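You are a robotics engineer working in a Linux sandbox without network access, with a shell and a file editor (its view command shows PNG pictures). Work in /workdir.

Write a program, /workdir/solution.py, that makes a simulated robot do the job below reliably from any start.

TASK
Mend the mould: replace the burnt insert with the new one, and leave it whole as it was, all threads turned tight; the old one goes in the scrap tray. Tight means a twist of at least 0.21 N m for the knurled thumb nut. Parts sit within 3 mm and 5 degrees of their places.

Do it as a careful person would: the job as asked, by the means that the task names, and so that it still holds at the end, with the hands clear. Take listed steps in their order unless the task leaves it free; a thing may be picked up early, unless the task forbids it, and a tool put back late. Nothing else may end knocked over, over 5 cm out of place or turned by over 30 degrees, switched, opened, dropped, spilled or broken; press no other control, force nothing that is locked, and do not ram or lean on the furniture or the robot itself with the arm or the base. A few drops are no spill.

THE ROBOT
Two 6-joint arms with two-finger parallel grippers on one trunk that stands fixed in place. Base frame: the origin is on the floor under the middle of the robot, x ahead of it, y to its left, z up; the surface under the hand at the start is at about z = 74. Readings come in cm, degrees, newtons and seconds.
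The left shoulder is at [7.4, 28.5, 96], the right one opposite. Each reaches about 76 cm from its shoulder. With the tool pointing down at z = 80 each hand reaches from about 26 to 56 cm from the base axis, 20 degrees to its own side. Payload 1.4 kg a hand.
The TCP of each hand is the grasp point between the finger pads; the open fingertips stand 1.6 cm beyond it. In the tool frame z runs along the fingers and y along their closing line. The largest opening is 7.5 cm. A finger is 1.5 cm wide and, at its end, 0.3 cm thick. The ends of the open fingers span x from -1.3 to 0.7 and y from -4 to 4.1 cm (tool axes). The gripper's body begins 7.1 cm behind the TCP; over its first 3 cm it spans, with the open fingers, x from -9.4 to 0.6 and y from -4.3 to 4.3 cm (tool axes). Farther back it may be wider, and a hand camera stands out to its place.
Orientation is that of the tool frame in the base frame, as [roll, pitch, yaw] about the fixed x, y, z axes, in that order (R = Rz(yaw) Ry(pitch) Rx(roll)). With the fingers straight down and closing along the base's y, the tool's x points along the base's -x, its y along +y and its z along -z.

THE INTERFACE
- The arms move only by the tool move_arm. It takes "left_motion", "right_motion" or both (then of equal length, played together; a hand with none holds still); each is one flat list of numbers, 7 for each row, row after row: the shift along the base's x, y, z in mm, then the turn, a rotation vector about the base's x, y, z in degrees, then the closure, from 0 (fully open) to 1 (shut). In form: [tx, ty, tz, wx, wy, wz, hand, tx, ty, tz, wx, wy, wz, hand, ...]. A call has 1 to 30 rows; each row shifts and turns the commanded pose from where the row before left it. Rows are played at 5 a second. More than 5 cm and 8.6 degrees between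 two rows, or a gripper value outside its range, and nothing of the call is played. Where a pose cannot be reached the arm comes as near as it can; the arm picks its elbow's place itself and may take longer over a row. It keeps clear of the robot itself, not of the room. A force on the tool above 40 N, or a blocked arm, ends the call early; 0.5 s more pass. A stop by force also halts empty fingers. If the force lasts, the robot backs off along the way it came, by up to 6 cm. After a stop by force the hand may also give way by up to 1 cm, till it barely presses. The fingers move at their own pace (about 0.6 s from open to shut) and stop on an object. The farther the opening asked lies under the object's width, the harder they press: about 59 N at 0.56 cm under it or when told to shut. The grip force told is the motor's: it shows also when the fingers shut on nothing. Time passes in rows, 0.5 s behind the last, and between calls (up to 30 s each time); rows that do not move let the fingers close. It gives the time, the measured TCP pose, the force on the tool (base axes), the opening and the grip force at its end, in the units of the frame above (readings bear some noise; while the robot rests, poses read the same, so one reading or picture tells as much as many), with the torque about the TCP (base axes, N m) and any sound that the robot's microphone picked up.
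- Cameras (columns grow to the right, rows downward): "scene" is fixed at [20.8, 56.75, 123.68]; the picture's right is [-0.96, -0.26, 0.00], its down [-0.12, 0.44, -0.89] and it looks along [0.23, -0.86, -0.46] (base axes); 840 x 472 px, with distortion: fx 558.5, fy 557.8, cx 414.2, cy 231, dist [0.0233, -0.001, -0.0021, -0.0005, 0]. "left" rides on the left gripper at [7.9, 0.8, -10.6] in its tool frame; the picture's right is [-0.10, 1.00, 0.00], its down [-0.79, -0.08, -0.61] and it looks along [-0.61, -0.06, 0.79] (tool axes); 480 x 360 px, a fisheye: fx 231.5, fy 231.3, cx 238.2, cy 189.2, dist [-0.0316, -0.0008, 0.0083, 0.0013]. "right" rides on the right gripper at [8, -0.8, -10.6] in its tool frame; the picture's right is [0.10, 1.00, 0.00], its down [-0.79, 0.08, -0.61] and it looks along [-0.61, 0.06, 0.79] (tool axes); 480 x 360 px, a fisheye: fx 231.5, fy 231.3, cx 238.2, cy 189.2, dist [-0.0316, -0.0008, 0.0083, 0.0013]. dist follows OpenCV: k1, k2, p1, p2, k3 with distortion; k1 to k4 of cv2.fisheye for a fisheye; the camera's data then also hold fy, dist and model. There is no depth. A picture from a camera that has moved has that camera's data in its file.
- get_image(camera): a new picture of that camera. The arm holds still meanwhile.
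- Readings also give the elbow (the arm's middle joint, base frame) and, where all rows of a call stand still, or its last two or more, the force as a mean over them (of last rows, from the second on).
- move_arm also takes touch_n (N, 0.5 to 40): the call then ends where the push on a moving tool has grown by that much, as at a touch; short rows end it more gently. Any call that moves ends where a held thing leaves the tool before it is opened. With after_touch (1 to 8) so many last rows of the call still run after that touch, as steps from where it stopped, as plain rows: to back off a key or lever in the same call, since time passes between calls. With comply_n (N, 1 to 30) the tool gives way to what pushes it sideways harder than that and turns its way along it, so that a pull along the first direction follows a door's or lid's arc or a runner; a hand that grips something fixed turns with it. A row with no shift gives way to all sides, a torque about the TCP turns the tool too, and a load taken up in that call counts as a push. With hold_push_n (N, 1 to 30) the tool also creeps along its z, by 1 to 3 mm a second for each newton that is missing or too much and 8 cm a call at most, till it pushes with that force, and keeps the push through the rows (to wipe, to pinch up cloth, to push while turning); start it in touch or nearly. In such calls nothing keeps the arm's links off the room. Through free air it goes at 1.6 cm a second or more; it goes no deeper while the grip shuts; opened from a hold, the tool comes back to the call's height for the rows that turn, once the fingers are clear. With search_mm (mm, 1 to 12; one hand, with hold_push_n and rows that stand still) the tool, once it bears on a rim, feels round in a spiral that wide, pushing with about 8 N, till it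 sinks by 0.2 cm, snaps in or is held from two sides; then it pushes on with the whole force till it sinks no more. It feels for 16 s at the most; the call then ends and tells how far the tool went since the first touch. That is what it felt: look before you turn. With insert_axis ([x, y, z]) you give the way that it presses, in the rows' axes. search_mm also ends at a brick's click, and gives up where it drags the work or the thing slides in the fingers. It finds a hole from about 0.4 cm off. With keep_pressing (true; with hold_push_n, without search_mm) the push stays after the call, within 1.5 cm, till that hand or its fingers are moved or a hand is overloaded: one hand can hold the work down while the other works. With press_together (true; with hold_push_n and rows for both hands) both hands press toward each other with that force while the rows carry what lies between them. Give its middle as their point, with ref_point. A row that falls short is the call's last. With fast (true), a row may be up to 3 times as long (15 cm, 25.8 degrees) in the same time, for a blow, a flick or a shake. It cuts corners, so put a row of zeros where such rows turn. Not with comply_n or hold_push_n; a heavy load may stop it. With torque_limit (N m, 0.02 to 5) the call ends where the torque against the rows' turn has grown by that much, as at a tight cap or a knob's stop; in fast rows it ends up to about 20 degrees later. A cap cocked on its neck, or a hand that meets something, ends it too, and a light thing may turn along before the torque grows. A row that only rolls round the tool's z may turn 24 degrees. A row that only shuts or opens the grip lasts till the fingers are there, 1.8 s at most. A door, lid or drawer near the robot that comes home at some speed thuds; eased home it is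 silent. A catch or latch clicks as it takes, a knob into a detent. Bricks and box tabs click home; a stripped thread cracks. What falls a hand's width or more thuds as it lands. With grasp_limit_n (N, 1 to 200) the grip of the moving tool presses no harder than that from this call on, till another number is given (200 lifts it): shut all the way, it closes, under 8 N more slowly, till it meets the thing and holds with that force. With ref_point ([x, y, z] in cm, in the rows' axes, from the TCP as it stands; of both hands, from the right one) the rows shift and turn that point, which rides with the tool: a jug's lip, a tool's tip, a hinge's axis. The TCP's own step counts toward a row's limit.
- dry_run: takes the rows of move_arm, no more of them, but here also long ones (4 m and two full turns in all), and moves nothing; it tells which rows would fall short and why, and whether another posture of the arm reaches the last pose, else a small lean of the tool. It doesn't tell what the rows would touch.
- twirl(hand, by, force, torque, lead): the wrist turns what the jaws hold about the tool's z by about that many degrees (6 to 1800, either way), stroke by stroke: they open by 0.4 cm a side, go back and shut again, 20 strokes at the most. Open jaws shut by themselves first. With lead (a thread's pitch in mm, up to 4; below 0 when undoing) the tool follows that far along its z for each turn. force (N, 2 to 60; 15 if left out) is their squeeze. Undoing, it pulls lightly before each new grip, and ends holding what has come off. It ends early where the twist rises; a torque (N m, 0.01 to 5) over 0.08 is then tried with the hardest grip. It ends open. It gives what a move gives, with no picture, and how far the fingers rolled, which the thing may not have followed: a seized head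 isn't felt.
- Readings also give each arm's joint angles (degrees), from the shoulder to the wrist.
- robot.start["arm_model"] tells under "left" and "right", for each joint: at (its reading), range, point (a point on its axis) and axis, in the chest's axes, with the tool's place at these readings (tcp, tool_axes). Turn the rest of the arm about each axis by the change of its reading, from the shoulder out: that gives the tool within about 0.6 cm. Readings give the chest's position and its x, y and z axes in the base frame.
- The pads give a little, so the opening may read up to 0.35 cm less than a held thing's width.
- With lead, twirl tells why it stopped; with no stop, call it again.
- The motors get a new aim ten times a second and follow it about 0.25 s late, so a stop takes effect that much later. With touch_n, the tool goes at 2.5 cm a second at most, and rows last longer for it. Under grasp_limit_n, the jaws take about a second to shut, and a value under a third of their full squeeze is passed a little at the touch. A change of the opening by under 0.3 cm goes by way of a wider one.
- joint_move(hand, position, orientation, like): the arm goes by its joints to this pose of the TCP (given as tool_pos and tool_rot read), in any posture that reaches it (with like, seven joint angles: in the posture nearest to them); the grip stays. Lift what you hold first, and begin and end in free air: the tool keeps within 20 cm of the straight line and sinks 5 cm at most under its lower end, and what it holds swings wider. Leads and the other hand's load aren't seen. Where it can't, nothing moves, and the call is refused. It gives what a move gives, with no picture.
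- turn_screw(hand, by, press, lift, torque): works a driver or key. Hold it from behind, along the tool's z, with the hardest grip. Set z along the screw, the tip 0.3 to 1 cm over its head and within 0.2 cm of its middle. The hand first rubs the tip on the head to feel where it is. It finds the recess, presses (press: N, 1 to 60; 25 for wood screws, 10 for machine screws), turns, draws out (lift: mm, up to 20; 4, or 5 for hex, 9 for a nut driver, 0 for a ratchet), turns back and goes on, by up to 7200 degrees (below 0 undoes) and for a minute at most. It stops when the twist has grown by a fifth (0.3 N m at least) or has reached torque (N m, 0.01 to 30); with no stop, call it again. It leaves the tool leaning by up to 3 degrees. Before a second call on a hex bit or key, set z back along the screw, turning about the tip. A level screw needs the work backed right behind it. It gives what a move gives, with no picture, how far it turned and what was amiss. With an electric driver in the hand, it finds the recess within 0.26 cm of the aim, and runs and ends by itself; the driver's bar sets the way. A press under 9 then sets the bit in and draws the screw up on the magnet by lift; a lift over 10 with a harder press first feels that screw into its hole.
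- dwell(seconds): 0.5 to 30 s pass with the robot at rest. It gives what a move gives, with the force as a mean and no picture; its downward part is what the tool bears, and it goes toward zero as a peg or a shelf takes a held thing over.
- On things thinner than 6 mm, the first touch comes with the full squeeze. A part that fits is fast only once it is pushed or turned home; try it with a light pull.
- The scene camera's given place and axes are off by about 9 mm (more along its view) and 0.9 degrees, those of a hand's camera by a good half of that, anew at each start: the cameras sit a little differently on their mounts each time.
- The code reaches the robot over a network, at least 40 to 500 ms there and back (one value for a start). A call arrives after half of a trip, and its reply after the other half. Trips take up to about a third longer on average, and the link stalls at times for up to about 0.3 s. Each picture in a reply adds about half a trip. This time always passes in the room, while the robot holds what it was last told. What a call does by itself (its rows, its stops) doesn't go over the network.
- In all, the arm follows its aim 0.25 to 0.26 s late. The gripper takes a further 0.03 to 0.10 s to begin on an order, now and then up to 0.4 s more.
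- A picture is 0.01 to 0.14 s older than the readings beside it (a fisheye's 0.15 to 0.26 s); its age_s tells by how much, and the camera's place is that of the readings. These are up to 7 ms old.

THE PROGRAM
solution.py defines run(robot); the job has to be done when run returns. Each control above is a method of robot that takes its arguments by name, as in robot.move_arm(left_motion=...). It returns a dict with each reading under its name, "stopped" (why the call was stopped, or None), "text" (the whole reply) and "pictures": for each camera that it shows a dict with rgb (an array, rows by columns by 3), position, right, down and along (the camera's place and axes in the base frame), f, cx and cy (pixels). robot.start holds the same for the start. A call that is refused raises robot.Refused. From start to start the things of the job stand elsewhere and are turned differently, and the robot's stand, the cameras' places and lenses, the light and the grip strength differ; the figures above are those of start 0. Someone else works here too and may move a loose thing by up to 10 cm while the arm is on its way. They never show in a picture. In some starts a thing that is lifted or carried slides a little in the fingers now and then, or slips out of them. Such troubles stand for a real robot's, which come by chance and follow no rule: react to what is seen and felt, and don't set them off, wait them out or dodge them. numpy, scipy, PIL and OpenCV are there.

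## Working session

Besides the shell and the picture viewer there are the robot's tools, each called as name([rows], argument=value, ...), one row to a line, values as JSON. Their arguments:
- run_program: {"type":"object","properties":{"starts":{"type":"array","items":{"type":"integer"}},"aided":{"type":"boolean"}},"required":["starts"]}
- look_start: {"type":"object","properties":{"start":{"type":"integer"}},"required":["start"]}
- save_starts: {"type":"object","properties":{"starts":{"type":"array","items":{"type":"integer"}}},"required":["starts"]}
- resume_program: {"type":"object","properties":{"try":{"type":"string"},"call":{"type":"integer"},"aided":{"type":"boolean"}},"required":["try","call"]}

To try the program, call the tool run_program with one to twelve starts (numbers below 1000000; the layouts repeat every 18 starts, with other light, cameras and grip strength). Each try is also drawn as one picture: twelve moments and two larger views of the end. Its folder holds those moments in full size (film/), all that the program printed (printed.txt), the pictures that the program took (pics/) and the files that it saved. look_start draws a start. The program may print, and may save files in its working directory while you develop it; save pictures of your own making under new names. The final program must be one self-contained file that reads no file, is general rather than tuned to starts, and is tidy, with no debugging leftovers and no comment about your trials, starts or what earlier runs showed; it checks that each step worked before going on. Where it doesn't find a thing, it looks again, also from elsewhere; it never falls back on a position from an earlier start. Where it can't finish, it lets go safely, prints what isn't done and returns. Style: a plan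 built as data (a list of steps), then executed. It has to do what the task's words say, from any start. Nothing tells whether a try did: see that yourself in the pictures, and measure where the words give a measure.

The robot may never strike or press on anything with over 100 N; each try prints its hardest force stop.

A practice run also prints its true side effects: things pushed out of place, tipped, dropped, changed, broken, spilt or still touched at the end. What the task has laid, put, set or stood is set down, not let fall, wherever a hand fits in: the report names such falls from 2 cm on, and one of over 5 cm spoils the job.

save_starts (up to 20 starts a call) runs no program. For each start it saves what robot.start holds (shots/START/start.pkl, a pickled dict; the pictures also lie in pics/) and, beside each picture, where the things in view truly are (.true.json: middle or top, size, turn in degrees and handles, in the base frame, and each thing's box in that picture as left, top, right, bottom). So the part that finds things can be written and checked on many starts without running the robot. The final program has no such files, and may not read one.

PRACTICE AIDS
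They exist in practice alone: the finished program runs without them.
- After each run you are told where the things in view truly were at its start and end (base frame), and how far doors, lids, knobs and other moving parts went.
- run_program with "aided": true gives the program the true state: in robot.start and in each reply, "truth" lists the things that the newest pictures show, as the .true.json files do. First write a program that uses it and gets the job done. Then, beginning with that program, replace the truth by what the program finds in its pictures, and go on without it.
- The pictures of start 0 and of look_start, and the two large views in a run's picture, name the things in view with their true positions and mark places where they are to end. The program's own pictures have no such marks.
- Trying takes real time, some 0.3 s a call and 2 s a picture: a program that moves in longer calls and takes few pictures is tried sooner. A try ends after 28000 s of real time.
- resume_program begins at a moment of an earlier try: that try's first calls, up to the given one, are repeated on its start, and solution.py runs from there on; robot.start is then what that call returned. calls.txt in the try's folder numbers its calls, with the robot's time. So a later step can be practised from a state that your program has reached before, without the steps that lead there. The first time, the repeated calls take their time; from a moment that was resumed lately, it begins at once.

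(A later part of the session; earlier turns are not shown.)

```bash
cd /workdir/dev; cat src/50_scene.py
```

```text
# ---------------------------------------------------------------- what is known of the bench

# How freely a fit may shift and turn a thing that is supposed to lie in some way.
ON_TABLE, NEAR_TABLE = (1, 1, 0.08, 0.3, 0.3, 8), (1, 1, 0.3, 0.8, 0.8, 8)
IN_PLACE, LYING = (0.06, 0.06, 0.5, 1.5, 1.5, 1.5), (1, 1, 0.15, 2, 2, 10)
ASKEW, WEDGED = (1, 1, 1, 10, 10, 10), (1, 1, 0.4, 10, 10, 10)
HANDICAPS = {LYING: 0.03, ASKEW: 0.03, WEDGED: 0.07}  # a freer fit finds more by chance
DULL = ("steel", "soot")
FAIR, PLAIN = 0.7, 0.85  # the grades of a find that counts, and of one that leaves no doubt


class Thing:
    """A part. pose is where it is believed to be, and grade, from 0 to 1, how well that is vouched
    for. home is its place in the mould's axes, and fitted tells that it sits in or on that.
    upset tells that it may lie any way up."""

    def __init__(self, name, shape, colour, home=None):
        self.name, self.shape, self.colour, self.home = name, shape, colour, home
        self.pose, self.grade, self.fitted, self.upset = None, 0.0, False, False

    @property
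    def found(self):
        return self.grade > 0

    def note(self, frame, fitted=False, grade=1.0):
        self.pose, self.fitted, self.grade = frame, fitted, grade

    def doubt(self):
        self.note(self.pose, grade=0.0)

    def lose(self):
        self.doubt()
        self.upset = True

    def pieces(self):
        return apply(self.pose, self.shape.pieces)


class Heights:
    """A height map of the bench, for keeping the hand and its load clear of things."""

    CELL, CORNER, SIZE = 0.25, np.array([5.0, -80.0]), (360, 580)
    FLOOR = np.dstack([*(np.indices(SIZE) * CELL + CORNER[:, None, None]), np.full(SIZE, TABLE_Z)])

    def __init__(self, things, unseen, margin, least=0.0):
        """Where no table was seen, something may stand that is the taller the wider it is."""
        depth = cv2.distanceTransform(unseen.astype(np.uint8), cv2.DIST_L2, 3) * self.CELL
        tops = TABLE_Z + np.maximum(np.minimum(3.5 + 1.8 * depth, 27) * unseen, least).astype(np.float32)
        pieces = [piece for thing in things for piece in thing.pieces()]
        drawn = np.zeros(self.SIZE, np.float32)
        for piece in sorted(pieces, key=lambda piece: piece[:, 2].max()):
            cv2.fillConvexPoly(drawn, self.outline(piece), max(piece[:, 2].max(), TABLE_Z + 0.3))
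        disc = cv2.getStructuringElement(cv2.MORPH_ELLIPSE, (2 * round(margin / self.CELL) + 1,) * 2)
        self.tops = cv2.dilate(np.maximum(tops, drawn), disc)

    @classmethod
    def cells(cls, points):
        cells = np.clip(np.round((points[..., :2] - cls.CORNER) / cls.CELL), 0, np.array(cls.SIZE) - 1).astype(int)
        return cells[..., 0], cells[..., 1]

    @classmethod
    def outline(cls, points):
        return cv2.convexHull(np.stack(cls.cells(points)[::-1], -1).astype(np.int32))

    def headroom(self, points):
        return (points[..., 2] - self.tops[self.cells(points)]).min(-1)

    def elbowroom(self, points):
        """The least level distance from points to anything that stands on the table."""
        bare = (self.tops < TABLE_Z + 0.2).astype(np.uint8)
        return cv2.distanceTransform(bare, cv2.DIST_L2, 3)[self.cells(points)].min(-1) * self.CELL


class Scene:
    """The things of the job, the part of the table that was seen to be bare, and the part that
    other things took up at first."""

    def __init__(self):
        self.mould, self.stand = Thing("mould", MOULD, "steel"), Thing("robot's stand", STAND, None)
        self.stand.pose = shift(z=TABLE_Z)
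        self.bar = Thing("clamp bar", BAR, "blue", shift(z=BAR_Z))
        self.nuts = [Thing(f"{name} nut", NUT, "brass", shift(0, end * STUD_Y, NUT_Z))
                     for name, end in (("right", -1), ("left", 1))]
        self.inserts = [Thing("insert", INSERT, "steel", pocket) for pocket in POCKETS]
        self.burnt, self.spare = Thing("burnt insert", BURNT, "soot"), Thing("new insert", INSERT, "steel")
        self.tray = Thing("scrap tray", TRAY, "red")
        self.bare, self.foreign = np.zeros(Heights.SIZE, bool), np.zeros(Heights.SIZE, bool)

    def everything(self):
        return [self.mould, self.bar, *self.nuts, *self.inserts, self.burnt, self.spare, self.tray]

    def things(self, but=()):
        return [thing for thing in self.everything() if thing.found and thing not in but]

    def named(self, name):
        return next(thing for thing in self.everything() if thing.name == name)

    def home(self, thing):
        return self.mould.pose @ thing.home

    def put_home(self, thing, rise=0.0):
        thing.note(self.home(thing) @ shift(z=rise), True)

    def at_home(self, thing):
        points = thing.shape.points
        return thing.fitted and (apply(thing.pose, points) - apply(self.home(thing), points))[:, 2].max() < 0.45

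    def ground(self, thing):
        """The height of the table, or of the tray's floor, under a thing."""
        if thing is not self.tray and self.tray.found:
            return TABLE_Z + 0.4 * (np.abs(apply(inverse(self.tray.pose), thing.pose[:3, 3])[:2]).max() < 6)
        return TABLE_Z

    def stands(self, thing):
        """Whether a thing stands upright on the table or in the tray."""
        return lean(thing.pose) < 4 and thing.pose[2, 3] < self.ground(thing) + 0.7

    def near_mould(self, place, reach=4.5):
        return (np.abs(apply(inverse(self.mould.pose), place)[:2]) - reach < (7.4, 15.2)).all()

    def heights(self, but, margin, least=0.0):
        things = [thing for thing in self.everything() if thing.pose is not None and thing not in but]
        return Heights([self.stand, *things], ~self.bare, margin, least)

    def set_mould(self, frame):
        self.mould.note(frame)
        for thing in (self.bar, *self.nuts, *self.inserts):
            self.put_home(thing)

    def mould_edges(self, view):
        """The visible edges of the mould and all that is fitted to it, in the mould's axes."""
        parts = [thing for thing in self.things() if thing.fitted or thing is self.mould]
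        return np.vstack([moved(inverse(self.mould.pose) @ part.pose,
                                part.shape.visible(part.pose, view.eye[:3, 3], self.things([part]))) for part in parts])

    def find_mould(self, view):
        """The mould as this view shows it, found by its blue bar, or None."""
        best = Fit(None)
        for at in self.patches(view, view.colours["blue"], BAR_Z + 1.5, 15, 400):
            points = view.on_level(at, TABLE_Z + BAR_Z + 1.5)
            self.set_mould(shift(*points[:, :2].mean(0), TABLE_Z) @ spin(direction(points) - 90))
            edges, (x, y, z, yaw) = self.mould_edges(view), grid(span(2, 0.5), span(9, 0.5), span(2, 1), span(4, 2)).T
            for _, start in best_poses(view, edges[::3], self.mould.pose @ shift(x, y, z) @ spin(yaw), 2.0, 6):
                fit = fit_edges([(view, lambda _: edges)], start, start, [3] * 3 + [5] * 3, (7, 5, 4, 3, 2, 1.5))
                best = max(best, fit, key=lambda fit: fit.merit)
        for thing in self.things():
            thing.note(None, grade=0.0)
        return best if best.share > 0.7 and best.count > 120 else None

    def sight_mould(self, view):
        """The known mould as this view shows it, or None."""
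        edges, frame, best = self.mould_edges(view), self.mould.pose, Fit(None)
        for swing, step in ((1.5, 0.5), (7.5, 0.75)):
            steps = grid([0], [0], span(swing / 6, 1), span(swing, step), span(swing, step), span(swing * 0.7, 2))
            poses = view.eye @ nudged(np.eye(4), steps) @ inverse(view.eye) @ frame
            for _, start in best_poses(view, edges[::2], poses, 1.5, 2 if swing < 2 else 4):
                fit = fit_edges([(view, lambda _: edges)], start, frame, [2] * 3 + [4] * 3)
                best = max(best, fit, key=lambda fit: fit.merit)
            if best.share > 0.72:
                break
        return best if best.share > 0.62 and best.count > 70 else None

    def spot_burnt(self, view):
        """Tell the burnt insert from the sound ones by its dark top. False if that is not clear."""
        tops = [view.pixels(apply(insert.pose, grid(span(1.3, 0.26) - 0.5, span(1.3, 0.26), [4])))
                for insert in self.inserts]
        light = np.array([np.median(view.lookup(view.rgb, at)[view.shows(at)].mean(1))
                          if view.shows(at).mean() > 0.5 else np.nan for at in tops])
        if np.isfinite(light).sum() < 3 or np.nanmin(light) > 0.5 * np.sort(light)[1]:
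            return False
        self.burnt.home = self.spare.home = self.inserts.pop(np.nanargmin(light)).home
        self.put_home(self.burnt)
        return True

    def covered(self, view, but=(), margin=2):
        return view.cover([piece for thing in self.things(but) for piece in thing.pieces()], margin)

    def map_table(self, view, held):
        """Note where this view shows that nothing unknown stands."""
        known = (view.colours["table"] | self.covered(view, [held], 4)) & view.free
        if held:
            known &= ~view.cover(held.pieces(), 3)
        steep = norm(Heights.FLOOR[..., :2] - view.eye[:2, 3]) < 1.5 * (view.eye[2, 3] - TABLE_Z)
        self.bare |= widened(view.lookup(known, view.pixels(Heights.FLOOR)) & steep, -2)

    @staticmethod
    def footprint(thing, frame, margin):
        outline = Heights.outline(apply(frame, thing.shape.points))
        return widened(cv2.fillConvexPoly(np.zeros(Heights.SIZE, np.uint8), outline, 1), margin)

    def shun(self, thing, frame):
        """Note that the table is not bare where the thing would stand at frame."""
        self.bare &= ~self.footprint(thing, frame, 4)

    def vacant(self, view, thing, frame):
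        """Whether the table looks bare where the thing would stand at frame."""
        at = view.pixels(Heights.FLOOR[self.footprint(thing, frame, 2)])
        seen = view.shows(at) & ~view.lookup(self.covered(view, margin=5), at)
        return (seen & ~view.lookup(view.colours["table"], at)).sum() * Heights.CELL ** 2 < 5

    @staticmethod
    def patches(view, mask, height, least, most):
        """The pixels of each patch of a mask that covers least to most cm2 at a height over the bench."""
        count, labels = cv2.connectedComponents((widened(widened(mask, -1), 2) & view.free).astype(np.uint8))
        found = []
        for label in np.flatnonzero(np.bincount(labels.ravel())[1:] > 25) + 1:
            at = np.argwhere(labels == label)[:, ::-1]
            points = view.on_level(at, TABLE_Z + height)
            area = cv2.contourArea(cv2.convexHull(points[:, :2].astype(np.float32)))
            x, y = points[:, :2].mean(0)
            if least < area < most and 17 < x < 75 and abs(y) < 70:
                found.append(at)
        return found

    def colour_share(self, view, thing, frame):
        """The share of the thing's colour in its outline at frame, or None if that is mostly hidden."""
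        points = apply(frame, thing.shape.filling)
        at = view.pixels(points)
        shown = view.shows(at) & ~hidden(points, view.eye[:3, 3], self.things([thing]))
        return view.lookup(view.colours[thing.colour], at[shown]).mean() if shown.mean() > 0.2 else None

    def likeness(self, view, thing, frame, taken):
        """How well a thing at frame fills a patch of its colour, from 0 to 1. taken are the pixels
        that other things account for."""
        outline = view.cover(apply(frame, thing.shape.pieces))
        round_about = widened(outline, 6) & ~widened(outline, 2) & view.free & ~taken
        alike = ~(view.colours["table"] | view.colours["red"]) if thing.colour in DULL else view.colours[thing.colour]
        spill = (alike & round_about).sum() / (round_about.sum() + 30)
        return (self.colour_share(view, thing, frame) or 0) * (1 - spill)

    @staticmethod
    def likely_poses(view, thing, frames, reach, keep):
        """The best supported poses within a level reach (across and along) of any of the frames."""
        slides, ranked = np.c_[grid(*[span(far, far / 5) for far in np.broadcast_to(reach, 2)]), np.zeros(121)], []
        for frame in frames:
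            edges = thing.shape.visible(frame, view.eye[:3, 3])
            poses = shift(*apply(spin(heading(frame)), slides).T) @ frame
            for support, start in best_poses(view, edges[::1 + len(edges) // 70], poses, 1.5, 1):
                at = view.pixels(apply(start, thing.shape.filling))
                inside = view.lookup(view.colours[thing.colour] | ~view.free, at).mean()
                ranked.append((support * inside, start))
        return [start for _, start in sorted(ranked, key=lambda entry: -entry[0])[:keep]]

    def best_fit(self, view, thing, starts, sigma, taken):
        """The best fit of a thing from several starts, with its grade from 0 to 1."""
        others, best = self.things([thing]), (0.0, None)
        for start in starts:
            edges = thing.shape.visible(start, view.eye[:3, 3], others)
            fit = fit_edges([(view, lambda _: edges)], start, start, sigma)
            if fit.share * fit.count / (fit.count + 3) > max(best[0] ** 2, 0.4):
                grade = np.sqrt(fit.share * fit.count / (fit.count + 3) * self.likeness(view, thing, fit.pose, taken))
                best = max(best, (grade, fit.pose), key=lambda entry: entry[0])
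        return best

    def rises(self, view, thing):
        """The likeliest poses of a part in or on its place in the mould."""
        home = self.home(thing)
        edges = thing.shape.visible(home, view.eye[:3, 3], self.things([thing]))
        poses = shift(z=np.arange(-0.2, 2.2, 0.05)) @ home
        return [home] + [frame for _, frame in best_poses(view, edges, poses, 1.2, 3)]

    def wedgings(self, thing):
        """Poses of an insert that lies any way up in or over its pocket."""
        frames = TUMBLES @ shift(*-thing.shape.middle)
        points = apply(frames, thing.shape.edges[:, :3])
        floor = np.where((np.abs(points[..., :2]) < (2.4, 1.7)).all(-1), 0, BLOCK_Z - SEAT_Z)
        return self.home(thing) @ shift(z=(floor - points[..., 2]).max(1)) @ frames

    def perches(self, thing):
        """Poses of an insert that lies any way up on top of the block, round about its pocket."""
        shape = thing.shape
        turns = combined(spin(np.arange(0, 360, 15)), [np.eye(4), *shape.falls]) @ shift(*-shape.middle)
        places = shift(*grid((-1.3, 1.3), (-3.6, -1.2, 1.2, 3.6)).T)
        return self.home(thing) @ combined(places, shape.grounded(turns, BLOCK_Z - SEAT_Z))

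    def guesses(self, view, thing, taken, thorough):
        """Ways a thing may lie, in rounds with the likeliest first. Each guess is some poses to
        start from and their leeway."""
        shape, level = thing.shape, ON_TABLE if view.sure else NEAR_TABLE
        if thorough and thing.pose is not None:
            yaws = spin(np.zeros(1) if shape is NUT else span(8, 4))
            if self.stands(thing):
                frames = shift(*thing.pose[:2, 3], self.ground(thing)) @ spin(heading(thing.pose)) @ yaws
                yield [(self.likely_poses(view, thing, frames, 1.2, 3), level)]
            elif thing.found and not thing.fitted:
                yield [(self.likely_poses(view, thing, thing.pose @ yaws, 1.2, 3), ASKEW)]
        vacancy = thorough and view.sure and thing.home is not None and not any(
            other.fitted and other.home is thing.home for other in self.things([thing]))
        if vacancy:
            yield [(self.rises(view, thing), IN_PLACE)]
        if vacancy and thing.upset and thing.colour in DULL and norm(gap(view.eye, self.home(thing))[:3]) < 27:
            yield [(self.likely_poses(view, thing, frames, reach, 20), WEDGED)
                   for frames, reach in ((self.wedgings(thing), 1.2), (self.perches(thing), 1.5))]
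        size, reach = shape.extent[0] * shape.extent[1], 0.5 + 0.2 * shape.extent[:2]
        patches = self.patches(view, view.colours[thing.colour] & ~taken, shape.middle[2], 0.4 * size, 6 * size)
        patches = [view.on_level(at, TABLE_Z + shape.middle[2]) for at in patches]
        yield [(self.likely_poses(view, thing, self.placings(view, shape, patch), reach, 6), level)
               for patch in patches]
        if thorough and shape is not TRAY:
            keep = 100 if thing.upset else 12
            yield [(self.likely_poses(view, thing, self.placings(view, shape, patch, shape.falls), reach, keep),
                    LYING if view.sure and not self.near_mould(patch.mean(0)) else ASKEW) for patch in patches]

    def placings(self, view, shape, patch, falls=None):
        """Poses of a shape whose middle shows amid a patch of points: upright on the table, or else
        fallen in some ways, also on top of the mould."""
        yaws = np.arange(0, 90, 4) if shape is TRAY else np.arange(0, 360, 15)
        if shape is BAR:
            yaws = direction(patch) - 90 + np.array([-3, 0, 3])
        turns, levels = spin(yaws[:1] if shape is NUT else yaws), [0]
        if falls is not None:
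            turns = np.vstack([turns, combined(spin(yaws), falls)])
            levels = (0, 2, 4, 6) if self.near_mould(patch.mean(0)) and shape in (NUT, BAR) else [0]
        frames = np.vstack([shape.grounded(turns, TABLE_Z + level) for level in levels])
        middles = apply(frames, shape.middle)
        seen = view.on_level(view.pixels(patch.mean(0, keepdims=True)), middles[:, 2])
        return shift(*(seen - middles).T) @ frames

    def accounted(self, view, thing):
        """The pixels in which another thing could be mistaken for this one."""
        others = [other for other in self.things([thing, self.tray]) if thing.colour in (other.colour, *DULL)]
        pieces = [piece for other in others for piece in other.pieces()]
        if thing.colour == "brass":
            pieces += list(apply(self.mould.pose, HOSE_NIPPLES))
        return view.cover(pieces, 2)

    def measure_rise(self, view, thing):
        """How far above its home in the mould the view shows a part, or None."""
        grade, frame = self.best_fit(view, thing, self.rises(view, thing), IN_PLACE, self.accounted(view, thing))
        return gap(self.home(thing), frame)[2] if grade > FAIR else None

    def unlikeliness(self, view, thing, frame):
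        """How much speaks against a thing being at frame: it is partly out of view, sunk into the
        table, far from its last place and lean, or where something else stood before."""
        points = apply(frame, thing.shape.filling)
        cut_off = max(0.8 - view.shows(view.pixels(points)).mean(), 0)
        sunk = max(TABLE_Z - 0.5 - points[:, 2].min(), 0)
        change = np.eye(4) if thing.pose is None else inverse(thing.pose) @ frame
        strayed = min(0.003 * norm(change[:3, 3]) + 0.0002 * lean(change), 0.1)
        trespass = max(self.foreign[Heights.cells(points)].mean() - 0.2, 0)
        return 0.4 * cut_off + 0.5 * sunk + strayed + 0.5 * trespass

    def locate(self, view, thing, thorough=True, least=FAIR):
        """Find a thing in a view; unless thorough, only if it stands plainly on the table.
        True if it is seen with more than the least grade."""
        taken, best = self.accounted(view, thing), (least, None, None)
        for guesses in self.guesses(view, thing, taken, thorough):
            for starts, leeway in guesses:
                grade, frame = self.best_fit(view, thing, starts, leeway, taken)
                if grade:
                    grade -= self.unlikeliness(view, thing, frame) + HANDICAPS.get(leeway, 0)
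                    best = max(best, (grade, frame, leeway), key=lambda entry: entry[0])
            if best[0] > PLAIN and not thing.upset:
                break
        grade, frame, leeway = best
        if frame is None:
            return False
        if thing.shape is BAR and thing.pose is not None and frame[:3, 1] @ thing.pose[:3, 1] < 0:
            frame = frame @ spin(180)  # its ends look the same, and it is to go back the same way round
        if thing.shape is BAR and leeway is not IN_PLACE and not view.shows(view.pixels(apply(frame, BAR_ENDS))).all():
            # Seen only in part, the bar tells little of its place along its length.
            along = np.inf if thing.pose is None else (inverse(frame) @ thing.pose)[1, 3]
            frame, grade = frame @ shift(y=along if abs(along) < 1.6 else 0), min(grade, PLAIN - 0.07)
        thing.note(frame, leeway is IN_PLACE, grade)
        return True

    def keep_track(self, view, held):
        """Doubt the loose things whose places look empty, and look out for those not plainly seen."""
        for thing in (self.tray, self.spare, self.bar, self.burnt, *self.nuts):
            if thing is held or thing.fitted or thing is self.burnt and thing.home is None:
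                continue
            if thing.found and view.sure and norm(thing.pose[:3, 3] - view.eye[:3, 3]) < 35:
                share = self.colour_share(view, thing, thing.pose)
                if share is not None and share < 0.1:
                    thing.doubt()
            if thing.grade < PLAIN and not thing.upset:
                self.locate(view, thing, False, max(thing.grade, FAIR + 0.05))

    @staticmethod
    def measure_hold(view, arm):
        """See how the load lies between the fingers, where it can only slide down and swing about
        the pinch. True if seen."""
        shape, eye, pinch = arm.load.shape, view.eye, arm.tool @ inverse(PINCH)
        frame = shift(*pinch[:3, 3]) @ spin(heading(pinch))
        lying = inverse(frame) @ arm.tool @ arm.grasp
        view.eye = inverse(frame) @ arm.tool @ arm.mount
        sights = [(view, lambda change: moved(lying, shape.visible(change @ lying, view.eye[:3, 3])))]
        drop, swing = grid(np.arange(-0.3, 1.25, 0.1), span(15, 1.5)).T
        still = np.eye(4)
        starts = best_poses(view, sights[0][1](still), shift(z=-drop) @ turn(1, swing), 1.2, 2)
        free = max((fit_edges(sights, start, still, (0.08, 0.15, 0.5, 1.0, 6, 1.0), (3, 2, 1.5))
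                    for start in [still] + [start for _, start in starts]), key=lambda fit: fit.merit)
        firm = fit_edges(sights, still, still, (0.06, 0.15, 0.06, 1.0, 0.3, 1.0), (2, 1.5))
        view.eye = eye
        if max(free.share, firm.share) < 0.55:
            return False
        _, _, rise, _, swing, _ = gap(still, free.pose)
        slid = free.merit > firm.merit + 2 and (rise < 0.1 or arm.slid) and (abs(rise) > 0.2 or abs(swing) > 3.5)
        arm.hold = inverse(arm.tool) @ frame @ (free if slid else firm).pose @ lying
        if slid:
            arm.grasp = arm.hold
        return True
```

```bash
cd /workdir/dev; cat src/60_moves.py
```

```text
# ---------------------------------------------------------------- handling

Leg = namedtuple("Leg", "cost arm source grip goal")
NO_LEG = Leg(np.inf, None, None, None, None)
HOVER, SQUEEZE, PRESS = 3.2, 0.8, 0.75


def aloft(tool, height):
    """The shift that draws a tool up between whatever lies beside its open fingers."""
    up = np.array([0, 0, 1]) - tool[2, 1] * tool[:3, 1]
    return shift(*np.multiply.outer(up / norm(up), height))


class Worker:
    """Looks at the bench, and moves things on it with either arm."""

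    def __init__(self, robot):
        self.link = Link(robot)
        self.arms = [Arm(self.link, side) for side in ("right", "left")]
        self.scene = Scene()

    # ---- moving the arms

    def travel(self, arm, goal):
        """Go to a pose on a way that keeps the hand and its load above everything."""
        start = arm.tool
        yaws = [arm.chain.bearing(frame) + arm.chain.roll(frame) for frame in (start, goal)]
        first, last = (spin(-yaw)[:3, :3] @ frame[:3, :3] for yaw, frame in zip(yaws, (start, goal)))
        tilting, way = rotvec(last @ first.T), goal[:3, 3] - start[:3, 3]
        count = int(max(norm(way), (abs(yaws[1] - yaws[0]) + norm(tilting)) / 2.5, 1))
        steps = np.arange(count + 1)
        share = steps[:, None] / count
        path = shift(*(start[:3, 3] + share * way).T) @ spin(yaws[0] + share[:, 0] * (yaws[1] - yaws[0]))
        path = path @ pose(axes=rot(share * tilting) @ first)
        if self.scene.bare.any():
            room = self.scene.heights([arm.load], 1.5, 1.5 if arm.load else 3.5).headroom(apply(path, arm.outline))
            needed = np.minimum(path[:, 2, 3] - room + 1.6, TABLE_Z + 22)
            ramps = needed - 0.8 * np.maximum(np.abs(steps[:, None] - steps) - 2, 0)
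            path[:, 2, 3] = np.maximum(path[:, 2, 3], ramps.max(1))
        arm.move(arm.aims([*path[:-1:2 if arm.load else 3], path[-1], goal]), 2.6 if arm.load else 4.0)

    def rest(self, arm):
        if norm(gap(arm.tool, arm.resting)[:3]) > 4:
            self.travel(arm, arm.resting)

    def make_way(self, arm):
        for other in self.arms:
            if other is not arm:
                self.rest(other)

    # ---- looking

    def look(self, arm, touching=False):
        """Take a picture and learn from it: the arm's true pose, the table, loose things, and how
        its load is held unless that is touching something."""
        scene, view = self.scene, arm.view()
        if arm.load:
            view.hold_seen = not touching and scene.measure_hold(view, arm)
            arm.load.pose = arm.tool @ arm.hold
        fit = scene.sight_mould(view) if scene.mould.found else scene.find_mould(view)
        view.sure = fit is not None
        if fit:
            if not scene.mould.found:
                levelling = pose(axes=(spin(heading(fit.pose)) @ inverse(fit.pose))[:3, :3])
                x, y, _ = arm.tool[:3, 3] + apply(levelling, fit.pose[:3, 3] - arm.tool[:3, 3])
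                scene.set_mould(shift(x, y, TABLE_Z) @ spin(heading(fit.pose)))
            tool = scene.mould.pose @ inverse(fit.pose) @ arm.tool
            lever = np.eye(6)
            lever[:3, 3:] = np.cross(np.eye(3), tool[:3, 3] - scene.mould.pose[:3, 3]).T * RAD
            arm.misreading.learn(arm.joints, gap(arm.reading, tool), 4 * lever @ fit.spread @ lever.T)
            view.eye = arm.tool @ arm.mount
            if arm.load:
                arm.load.pose = arm.tool @ arm.hold
            if scene.burnt.home is None:
                scene.spot_burnt(view)
        if arm.misreading.seen:
            scene.keep_track(view, arm.load)
            scene.map_table(view, arm.load)
        return view

    def look_from(self, arm, goal):
        self.make_way(arm)
        if arm.opening < FULL_OPENING:
            arm.move([FULL_OPENING])
        self.travel(arm, goal)
        return self.look(arm)

    def outlooks(self):
        """Poses from which the hands see the whole bench."""
        spots = ((44, 12, 20, 8), (34, 8, 15, -5), (28, 30, 0, -12), (42, 44, 0, 0), (52, 28, 0, 15))
        return [(arm, shift(x, y * arm.outward, TABLE_Z + 22) @ hand_down(-yaw * arm.outward, tilt))
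                for arm in self.arms for x, y, yaw, tilt in spots]

    def viewpoint(self, thing, back, height, aside):
        """A hand and its pose for looking at a thing from nearby, or None."""
        place, options = shift(*thing.pose[:2, 3], TABLE_Z + height), []
        for arm, tilt in itertools.product(self.arms, (12, 25)):
            goal = place @ spin(arm.chain.bearing(place) + aside) @ shift(-back) @ hand_down(0, tilt)
            room = self.scene.heights([], 1.0).headroom(apply(goal, hand_points(FULL_OPENING)))
            goal = shift(z=max(2.0 - room, 0)) @ goal
            cost = arm.strain(goal[None])[0] + 0.4 * (tilt + norm(gap(arm.tool, goal)[:3]))
            if cost < np.inf and room > -8:
                options.append((cost, arm, goal))
        return min(options, key=lambda option: option[0])[1:] if options else None

    def inspect(self, thing):
        """Look at where a thing is believed to be from some sides, till it is seen well enough."""
        if thing.grade < PLAIN:
            thing.doubt()
        for count, spot in enumerate(((4, 13, 0), (1, 15, 50), (1, 15, -50), (10, 17, 0))):
            if thing.pose is None or thing.grade >= PLAIN - 0.03 * count:
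                return
            viewpoint = self.viewpoint(thing, *spot)
            if viewpoint:
                view = self.look_from(*viewpoint)
                if thing.grade < PLAIN:
                    self.scene.locate(view, thing, least=max(thing.grade, FAIR))

    def find(self, thing):
        """Make sure where a thing is: look round its last place, then all over the bench."""
        self.inspect(thing)
        for arm, goal in self.outlooks():
            if thing.grade < FAIR + 0.08 * thing.upset:
                frame, fitted, grade = thing.pose, thing.fitted, thing.grade
                view = self.look_from(arm, goal)
                if thing.grade > grade or self.scene.locate(view, thing, least=max(grade, FAIR)):
                    self.inspect(thing)
                if thing.grade <= grade:
                    thing.note(frame, fitted, grade)
        if not thing.found:
            raise Trouble(f"the {thing.name} is nowhere to be seen")
        thing.grade = max(thing.grade, PLAIN)

    # ---- choosing hands, grips and places

    def effort(self, arm, thing, frames, grips):
        """How awkward each grip is with the thing at each frame; infinite where it cannot be done."""
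        tools = combined(frames, grips)
        effort, free = np.full(len(tools), np.inf), np.flatnonzero(lean(tools) > 125)
        points, heights = hand_points(thing.shape.opening(grips[0])), self.scene.heights([thing], 0.25)
        free = free[heights.headroom(apply(tools[free], points)) > 0.1]
        if len(free):
            strain = np.maximum(arm.strain(tools[free]), 0.6 * arm.strain(shift(z=HOVER + 1) @ tools[free]))
            tilt, roll = np.degrees(np.arcsin(tools[free, 2, :2])).T
            sway = np.outer(0.12 * np.maximum(norm(points) - 5, 0), (0, 0, 1))
            cramped = np.maximum(-heights.headroom(apply(tools[free], points) - sway), 0)
            effort[free] = strain + 0.15 * np.abs(tilt + 8) + 0.2 * np.abs(roll) + 15 * cramped
        return effort.reshape(-1, len(grips))

    def parking(self, thing, near, turns, count=40):
        """Bare places on the table for a thing in some turns, with the cost of each: roomy, near and
        well clear of the robot's stand is best, and nuts keep out of the bar's way."""
        places = shift(*grid(np.arange(26, 60, 2), np.arange(-50, 41, 2)).T)
        frames = combined(places, thing.shape.grounded(turns))
        room = self.scene.heights([thing], 0).elbowroom(apply(frames, thing.shape.points))
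        cost = 0.25 * norm(frames[:, :2, 3] - near[:2, 3]) + 2.5 * np.maximum(4.5 - room, 0)
        cost += 1.5 * np.maximum(32 - frames[:, 0, 3], 0)
        if thing.shape is NUT:
            cost += 8 * (np.abs(apply(inverse(self.scene.mould.pose), frames[:, :3, 3])[:, 1]) < 20)
        order = [i for i in np.argsort(cost) if room[i] > 1.2][:count * len(turns)]
        return frames[order], cost[order]

    def best_leg(self, thing, arms, stacks, goals, costs):
        """The easiest way for one of the arms to take a thing to one of the goals, with one grip
        from some stacks."""
        sunk = self.scene.ground(thing) - apply(thing.pose, thing.shape.points)[:, 2].min()
        best, sources = NO_LEG, shift(z=max(sunk, 0)) @ thing.pose @ thing.shape.alike
        for arm, grips in itertools.product(arms, stacks) if len(goals) else ():
            taking = self.effort(arm, thing, sources, grips) + 0.02 * np.abs(heading(thing.shape.alike))[:, None]
            usable = np.flatnonzero(np.isfinite(taking).any(0))
            if len(usable):
                total = taking.min(0)[usable] + self.effort(arm, thing, goals, grips[usable]) + np.c_[costs]
                goal, grip = np.unravel_index(total.argmin(), total.shape)
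                if total[goal, grip] < best.cost:
                    source = sources[taking[:, usable[grip]].argmin()]
                    best = Leg(total[goal, grip], arm, source, grips[usable[grip]], goals[goal])
        return best

    def route(self, thing, goals, costs, arms, grips):
        """The next leg that takes a thing to one of the goals, and whether it gets there: it may
        end on the table instead, where another hand or grip can go on."""
        direct, relay = self.best_leg(thing, arms, [grips], goals, costs), NO_LEG
        if direct.cost > 22:
            stops, effort = self.parking(thing, (thing.pose + goals[0]) / 2, spin(np.arange(0, 360, 30)), 60)
            onward = [self.effort(arm, thing, stops, grips) + self.effort(arm, thing, goals, grips).min(0)
                      for arm in arms]
            relay = self.best_leg(thing, self.arms, [thing.shape.grips], stops, effort + np.min(onward, (0, 2)) + 10)
        if min(direct.cost, relay.cost) == np.inf:
            return self.righting(thing), False
        return (direct, True) if direct.cost <= relay.cost else (relay, False)

    def layovers(self, thing, turns):
        """Places before each shoulder, where the hands turn most freely, for a thing that is not yet
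        upright. Each costs what it takes to right it from there."""
        yaws, stops, costs = spin(np.arange(0, 360, 20)), [], []
        for arm in self.arms:
            near = shift(42, 30 * arm.outward)
            frames, cost = self.parking(thing, near, combined(yaws, turns), 3)
            goals = self.parking(thing, near, combined(yaws, np.vstack(thing.shape.stages)), 2)[0]
            onward = [self.effort(arm, thing, frames, grips) + self.effort(arm, thing, goals, grips).min(0)
                      for grips in thing.shape.odd_grips]
            cost += 0.1 * norm(gap(thing.pose, frames)[:, :3]) + 0.5 * lean(frames)
            stops.append(frames)
            costs.append(cost + np.hstack(onward).min(1, initial=60))
        return np.vstack(stops), np.hstack(costs)

    def righting_options(self, thing):
        """Stacks of grips, with goals and their costs, for getting a thing upright: at once if possible,
        else by way of a layover. If it lies too near something for a proper grip, it is pinched anyhow."""
        shape, yaws = thing.shape, spin(heading(thing.pose) + np.arange(0, 360, 20))
        proper = [[shape.grips]] * bool(lean(thing.pose) < 4) + [shape.odd_grips]
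        for stage, stacks in itertools.product(shape.stages, proper):
            frames, costs = self.parking(thing, thing.pose, combined(yaws, stage), 25 // len(stage))
            yield stacks, frames, costs + 0.03 * norm(gap(thing.pose, frames)[:, 3:])
        as_it_lies = pose(axes=thing.pose[None, :3, :3])
        yield shape.odd_grips, *self.layovers(thing, np.vstack([shape.halfway, as_it_lies]))
        stops, costs = self.layovers(thing, as_it_lies)
        for knack in (np.eye(4), turn(0, 12), turn(0, -12), shift(z=-0.9)):
            yield [grips @ knack for grips in shape.pinches(thing.pose)], stops, costs

    def righting(self, thing):
        """The next leg towards standing a thing upright on the table."""
        for stacks, goals, costs in self.righting_options(thing):
            leg = self.best_leg(thing, self.arms, stacks, goals, costs)
            if leg.arm:
                return leg
        thing.doubt()
        raise Trouble(f"no hand can take the {thing.name} from where it lies")

    # ---- taking

    def approach(self, arm, thing, grip):
        """Bring the open fingers round a thing, looking at it from just above first."""
        self.make_way(arm)
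        arm.move([thing.shape.opening(grip)])
        planned, up = thing.pose, aloft(thing.pose @ grip, np.linspace(HOVER, 0, 9))
        self.travel(arm, up[0] @ planned @ grip)
        for attempt in range(5):
            if attempt:
                arm.settle(up[0] @ thing.pose @ grip)
            view = self.look(arm)
            if not thing.fitted:
                self.check_place(view, thing, planned)
            miss = gap(arm.tool, up[0] @ thing.pose @ grip)
            allowed = 1 if thing.fitted or self.scene.stands(thing) else 3
            if attempt and norm(miss[:2]) < 0.18 * allowed and norm(miss[3:]) < allowed:
                break
        down = arm.aims(up @ thing.pose @ grip)
        arm.move([*down, *arm.circling(down[-1], 0.25, 8)], 0.6)
        if norm(gap(arm.tool, thing.pose @ grip)[:3]) > 0.6:
            thing.lose()
            raise Trouble(f"the fingers met something on the way down to the {thing.name}")

    def check_place(self, view, thing, planned):
        """See that a loose thing is still about at the planned pose, and note its exact one."""
        if not self.scene.locate(view, thing):
            screened = hidden(apply(planned, thing.shape.filling), view.eye[:3, 3], self.scene.things([thing]))
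            if thing.found and screened.mean() > 0.25:
                return
            thing.doubt()
            raise Trouble(f"the {thing.name} is not where it was")
        alike = thing.pose @ LOOKALIKES[thing.shape]
        changes = gap(planned, alike)
        nearest = norm(changes[:, 3:]).argmin()
        thing.pose = alike[nearest]
        if norm(changes[nearest, :3]) > 2.5 or norm(changes[nearest, 3:]) > 15:
            thing.upset = lean(thing.pose) > 4
            raise Trouble(f"the {thing.name} lies otherwise than it was seen before")

    @staticmethod
    def clasp(arm, thing, grip, squeeze=SQUEEZE):
        least, most = thing.shape.widths_in(grip)
        arm.move([least - squeeze])
        if not least - 0.38 < arm.width < most + 0.28:
            thing.lose()
            raise Trouble(f"the fingers did not close on the {thing.name}")

    @staticmethod
    def draw_up(arm, aims):
        """Play aims that raise the load. False, and back down, if it stays where it is."""
        start, level = arm.aim, arm.reading[2, 3]
        arm.move(aims, 0.8)
        if arm.reading[2, 3] - level > 0.4 * min(arm.aim[2, 3] - start[2, 3], HOVER):
            return True
        arm.move([start], 0.8)
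        return False

    def lift(self, arm, thing, grip, height):
        """Take the clasped thing straight up. False if it stays where it is."""
        arm.carry(thing, grip)
        up = arm.aims(shift(z=np.linspace(0, height, 7)) @ thing.pose @ grip)
        if not self.draw_up(arm, [*arm.circling(up, 0.15, 6), *arm.circling(up[-1], 0.2, 4)]):
            arm.carry(None)
            return False
        thing.note(arm.tool @ arm.hold)
        self.look(arm)
        return True

    def take(self, thing, leg):
        arm, on_mould = leg.arm, self.scene.near_mould(apply(thing.pose, thing.shape.middle), 0)
        thing.pose = leg.source
        try:
            self.approach(arm, thing, leg.grip)
            self.clasp(arm, thing, leg.grip)
            if not self.lift(arm, thing, leg.grip, 3.6 if on_mould else 2.8):
                thing.lose()
                raise Trouble(f"the {thing.name} does not come up")
        except Trouble:
            arm.shunned.append(leg.source @ leg.grip)
            raise
        if on_mould:
            self.skirt(arm, arm.tool)

    def skirt(self, arm, tool):
        """Carry an insert to the mould's side, level with a pose of the hand over its pocket, so that
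        it does not pass over the other inserts."""
        goal = shift(*-7.5 * self.scene.home(arm.load)[:3, 0]) @ tool
        if arm.load.colour in DULL and arm.strain(goal[None])[0] < 20:
            self.travel(arm, goal)

    def stand_up(self, thing):
        """See to it that a thing stands upright on the table."""
        for _ in range(4):
            self.find(thing)
            if self.scene.stands(thing) and self.scene.ground(thing) == TABLE_Z:
                return
            leg = self.righting(thing)
            self.take(thing, leg)
            self.set_down(leg.arm, leg.goal)
        raise Trouble(f"the {thing.name} does not stay upright")

    def fetch(self, thing, goals, costs, arms, grips):
        """Get a thing into a hand that can take it to one of the goals. Gives that leg."""
        for _ in range(4):
            self.find(thing)
            if not thing.fitted:
                self.stand_up(thing)
            leg, direct = self.route(thing, goals, costs, arms, grips)
            self.take(thing, leg)
            if direct:
                return leg
            self.set_down(leg.arm, leg.goal)
        raise Trouble(f"the {thing.name} cannot be brought within reach")

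    # ---- putting

    def lower(self, arm, goal, level):
        """Lower the load till it bears, which it should do level cm above its pose goal.
        Tells how high it stays."""
        height = arm.height_over(goal)
        for _ in range(8):
            level = min(level, height) - 0.55
            aims = arm.aims(shift(z=np.linspace(height, level, 7)) @ goal @ inverse(arm.hold), 0.15)
            arm.move(arm.circling(aims, 0.2, 6), 0.8)
            height = arm.height_over(goal)
            if height > level + 0.28:
                return height
            level = max(height - 0.6, 0)
        raise Trouble(f"nothing bears the {arm.load.name}")

    def wiggle(self, arm, goal, radius):
        """Press the load on where it bears, circling, and follow it down if it sinks."""
        height = arm.height_over(goal)
        aim = arm.aims(shift(z=height) @ goal @ inverse(arm.hold), PRESS)
        arm.move(arm.circling(aim, radius, int(30 * radius), 6), 0.8)
        if 0.2 < arm.height_over(goal) < height - 0.25:
            self.lower(arm, goal, arm.height_over(goal) - 0.3)

    def open_up(self, arm, opening):
        """Stop pressing, open the fingers and draw them out."""
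        arm.carry(None)
        arm.move([arm.reading, opening, arm.shifted(arm.reading, aloft(arm.tool, HOVER))], 1.0)

    def let_go(self, arm):
        """Release the load, which has then to be seen anew."""
        arm.load.note(arm.tool @ arm.hold, grade=0.0)
        arm.load.upset = lean(arm.load.pose) > 9
        self.open_up(arm, arm.width + PLAY)

    def set_down(self, arm, goal):
        """Put the load down on the table or in the tray, by touch."""
        thing, on_table = arm.load, apply(goal, arm.load.shape.points)[:, 2].min() < TABLE_Z + 0.1
        try:
            self.travel(arm, shift(z=3.5) @ goal @ inverse(arm.hold))
            view = self.look(arm)
            if on_table and not self.scene.vacant(view, thing, goal):
                raise Trouble(f"the place for the {thing.name} is taken")
            arm.move(arm.aims(shift(z=np.array([3, 2, 1])) @ goal @ inverse(arm.hold), 0.15), 0.8)
            if self.lower(arm, goal, 0) > 1.0:
                raise Trouble(f"something is in the way under the {thing.name}")
        except Trouble:
            if arm.load:
                self.scene.shun(thing, goal)
            raise
        self.let_go(arm)
        view = self.look(arm)
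        if thing.grade < PLAIN:
            self.scene.locate(view, thing)

    def hover(self, arm, goal):
        """Hold the load at a pose, checked with the camera."""
        for _ in range(4):
            arm.settle(goal @ inverse(arm.hold))
            view = self.look(arm)
            miss = gap(arm.load.pose, goal)
            if norm(miss[:2]) < 0.13 and abs(miss[2]) < 0.25 and norm(miss[3:]) < 0.8:
                break
        if not (view.sure and view.hold_seen):
            raise Trouble(f"the {arm.load.name} cannot be seen well enough in the fingers")

    def work_in(self, arm, goal, depth):
        """Wiggle the load for as long as it gets on, each time correcting where it strays.
        True once it is less than depth above goal."""
        lowest, stalls, correction = arm.height_over(goal), 0, np.zeros(2)
        while stalls < 3:
            self.wiggle(arm, shift(*correction) @ goal, (0.45, 0.7, 0.55)[stalls])
            self.look(arm, touching=True)
            height = arm.height_over(goal)
            if height < depth:
                return True
            correction = np.clip(correction + 0.7 * gap(arm.load.pose, goal)[:2], -0.45, 0.45)
            lowest, stalls = (height, 0) if height < lowest - 0.2 else (lowest, stalls + 1)
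        return False

    def snug(self, arm, goal):
        """Whether the load, wiggled and pressed down, stays put when it is drawn to each side."""
        self.wiggle(arm, goal, 0.45)
        aim, places = arm.aim, []
        for side in ((1, 0), (-1, 0), (0, 1), (0, -1)):
            arm.move([shift(*side) @ aim], 0.5)
            places.append((arm.tool @ arm.hold)[:2, 3])
        arm.move([aim])
        return np.ptp(places, axis=0).max() < 0.62

    def seat(self, arm, goal, entry):
        """Work the load into its place, or till it is held fast; entry is how much higher it stays
        if it misses that place. Each miss corrects the aim, and later tries feel round about."""
        thing, correction, depth = arm.load, np.zeros(2), 0.1 + 0.16 * entry
        above = shift(z=entry + 1.8) @ goal @ inverse(arm.hold)
        self.skirt(arm, above)
        self.travel(arm, above)
        self.look(arm)
        for aside in [(0, 0)] * 2 + list(circle((0, 0, 0), 0.18, 4)[:, :2]):
            if thing.shape is NUT and arm.slid:
                raise Trouble(f"the {thing.name} has slid in the fingers")
            target = shift(*aside) @ goal
            self.hover(arm, shift(z=entry + 0.55) @ target)
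            self.lower(arm, shift(*correction) @ target, entry)
            self.look(arm, touching=True)
            miss = gap(thing.pose, target)
            sunk = -miss[2] < depth and norm(miss[:2]) < 0.25 + 0.1 * entry or self.work_in(arm, target, depth)
            if norm(gap(thing.pose, goal)[:2]) < 0.35 + 0.25 * entry:
                if self.snug(arm, target) or self.snug(arm, target) if thing.shape is NUT else sunk:
                    return
            correction = np.clip(correction + 0.6 * miss[:2], -0.4, 0.4)
            if not self.draw_up(arm, arm.aims(shift(z=entry + 1.8) @ target @ inverse(arm.hold))):
                return
        raise Trouble(f"the {thing.name} does not go into its place")

    def park(self, arm):
        """Stand the load on a bare place nearby."""
        thing, now = arm.load, arm.tool @ arm.hold
        stages = [*thing.shape.stages, thing.shape.halfway, pose(axes=now[None, :3, :3])]
        for stage, count in itertools.product(stages, (30, 300)):
            frames, costs = self.parking(thing, now, combined(spin(np.arange(0, 360, 15)), stage), count // len(stage))
            costs += self.effort(arm, thing, frames, inverse(arm.hold)[None])[:, 0]
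            costs += 0.02 * norm(gap(now, frames)[:, 3:])
            if np.isfinite(costs).any():
                return self.set_down(arm, frames[costs.argmin()])
        raise Trouble(f"there is no room for the {thing.name}")

    # ---- after a trouble

    def recover(self):
        """Get both hands free and clear, and set down what they hold."""
        for arm in self.arms:
            if arm.load and arm.load.fitted:
                arm.play(arm.aims(arm.load.pose @ inverse(arm.hold)), 0.6)
                self.let_go(arm)
            room = self.scene.heights([arm.load], 1.0).headroom(apply(arm.tool, arm.outline))
            if room < 1.5 and arm.load:
                free = self.draw_up(arm, [arm.shifted(arm.aim, shift(z=HOVER))])
                if not free and self.scene.near_mould(arm.tool[:3, 3], 0):
                    self.let_go(arm)
            elif room < 1.5:
                self.open_up(arm, arm.width + 1.0 if arm.opening < arm.width - 0.2 else arm.opening)
            arm.regain()
            if arm.load:
                self.park(arm)

    def abandon(self):
        """As a last resort, lower each load right where it is till it bears, and let go."""
        for arm in self.arms:
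            if arm.load:
                height = apply(arm.tool @ arm.hold, arm.load.shape.points)[:, 2].min() - TABLE_Z
                arm.play([arm.shifted(arm.aim, shift(z=-height - 0.5))], 0.5, touch_n=10)
                self.let_go(arm)
```

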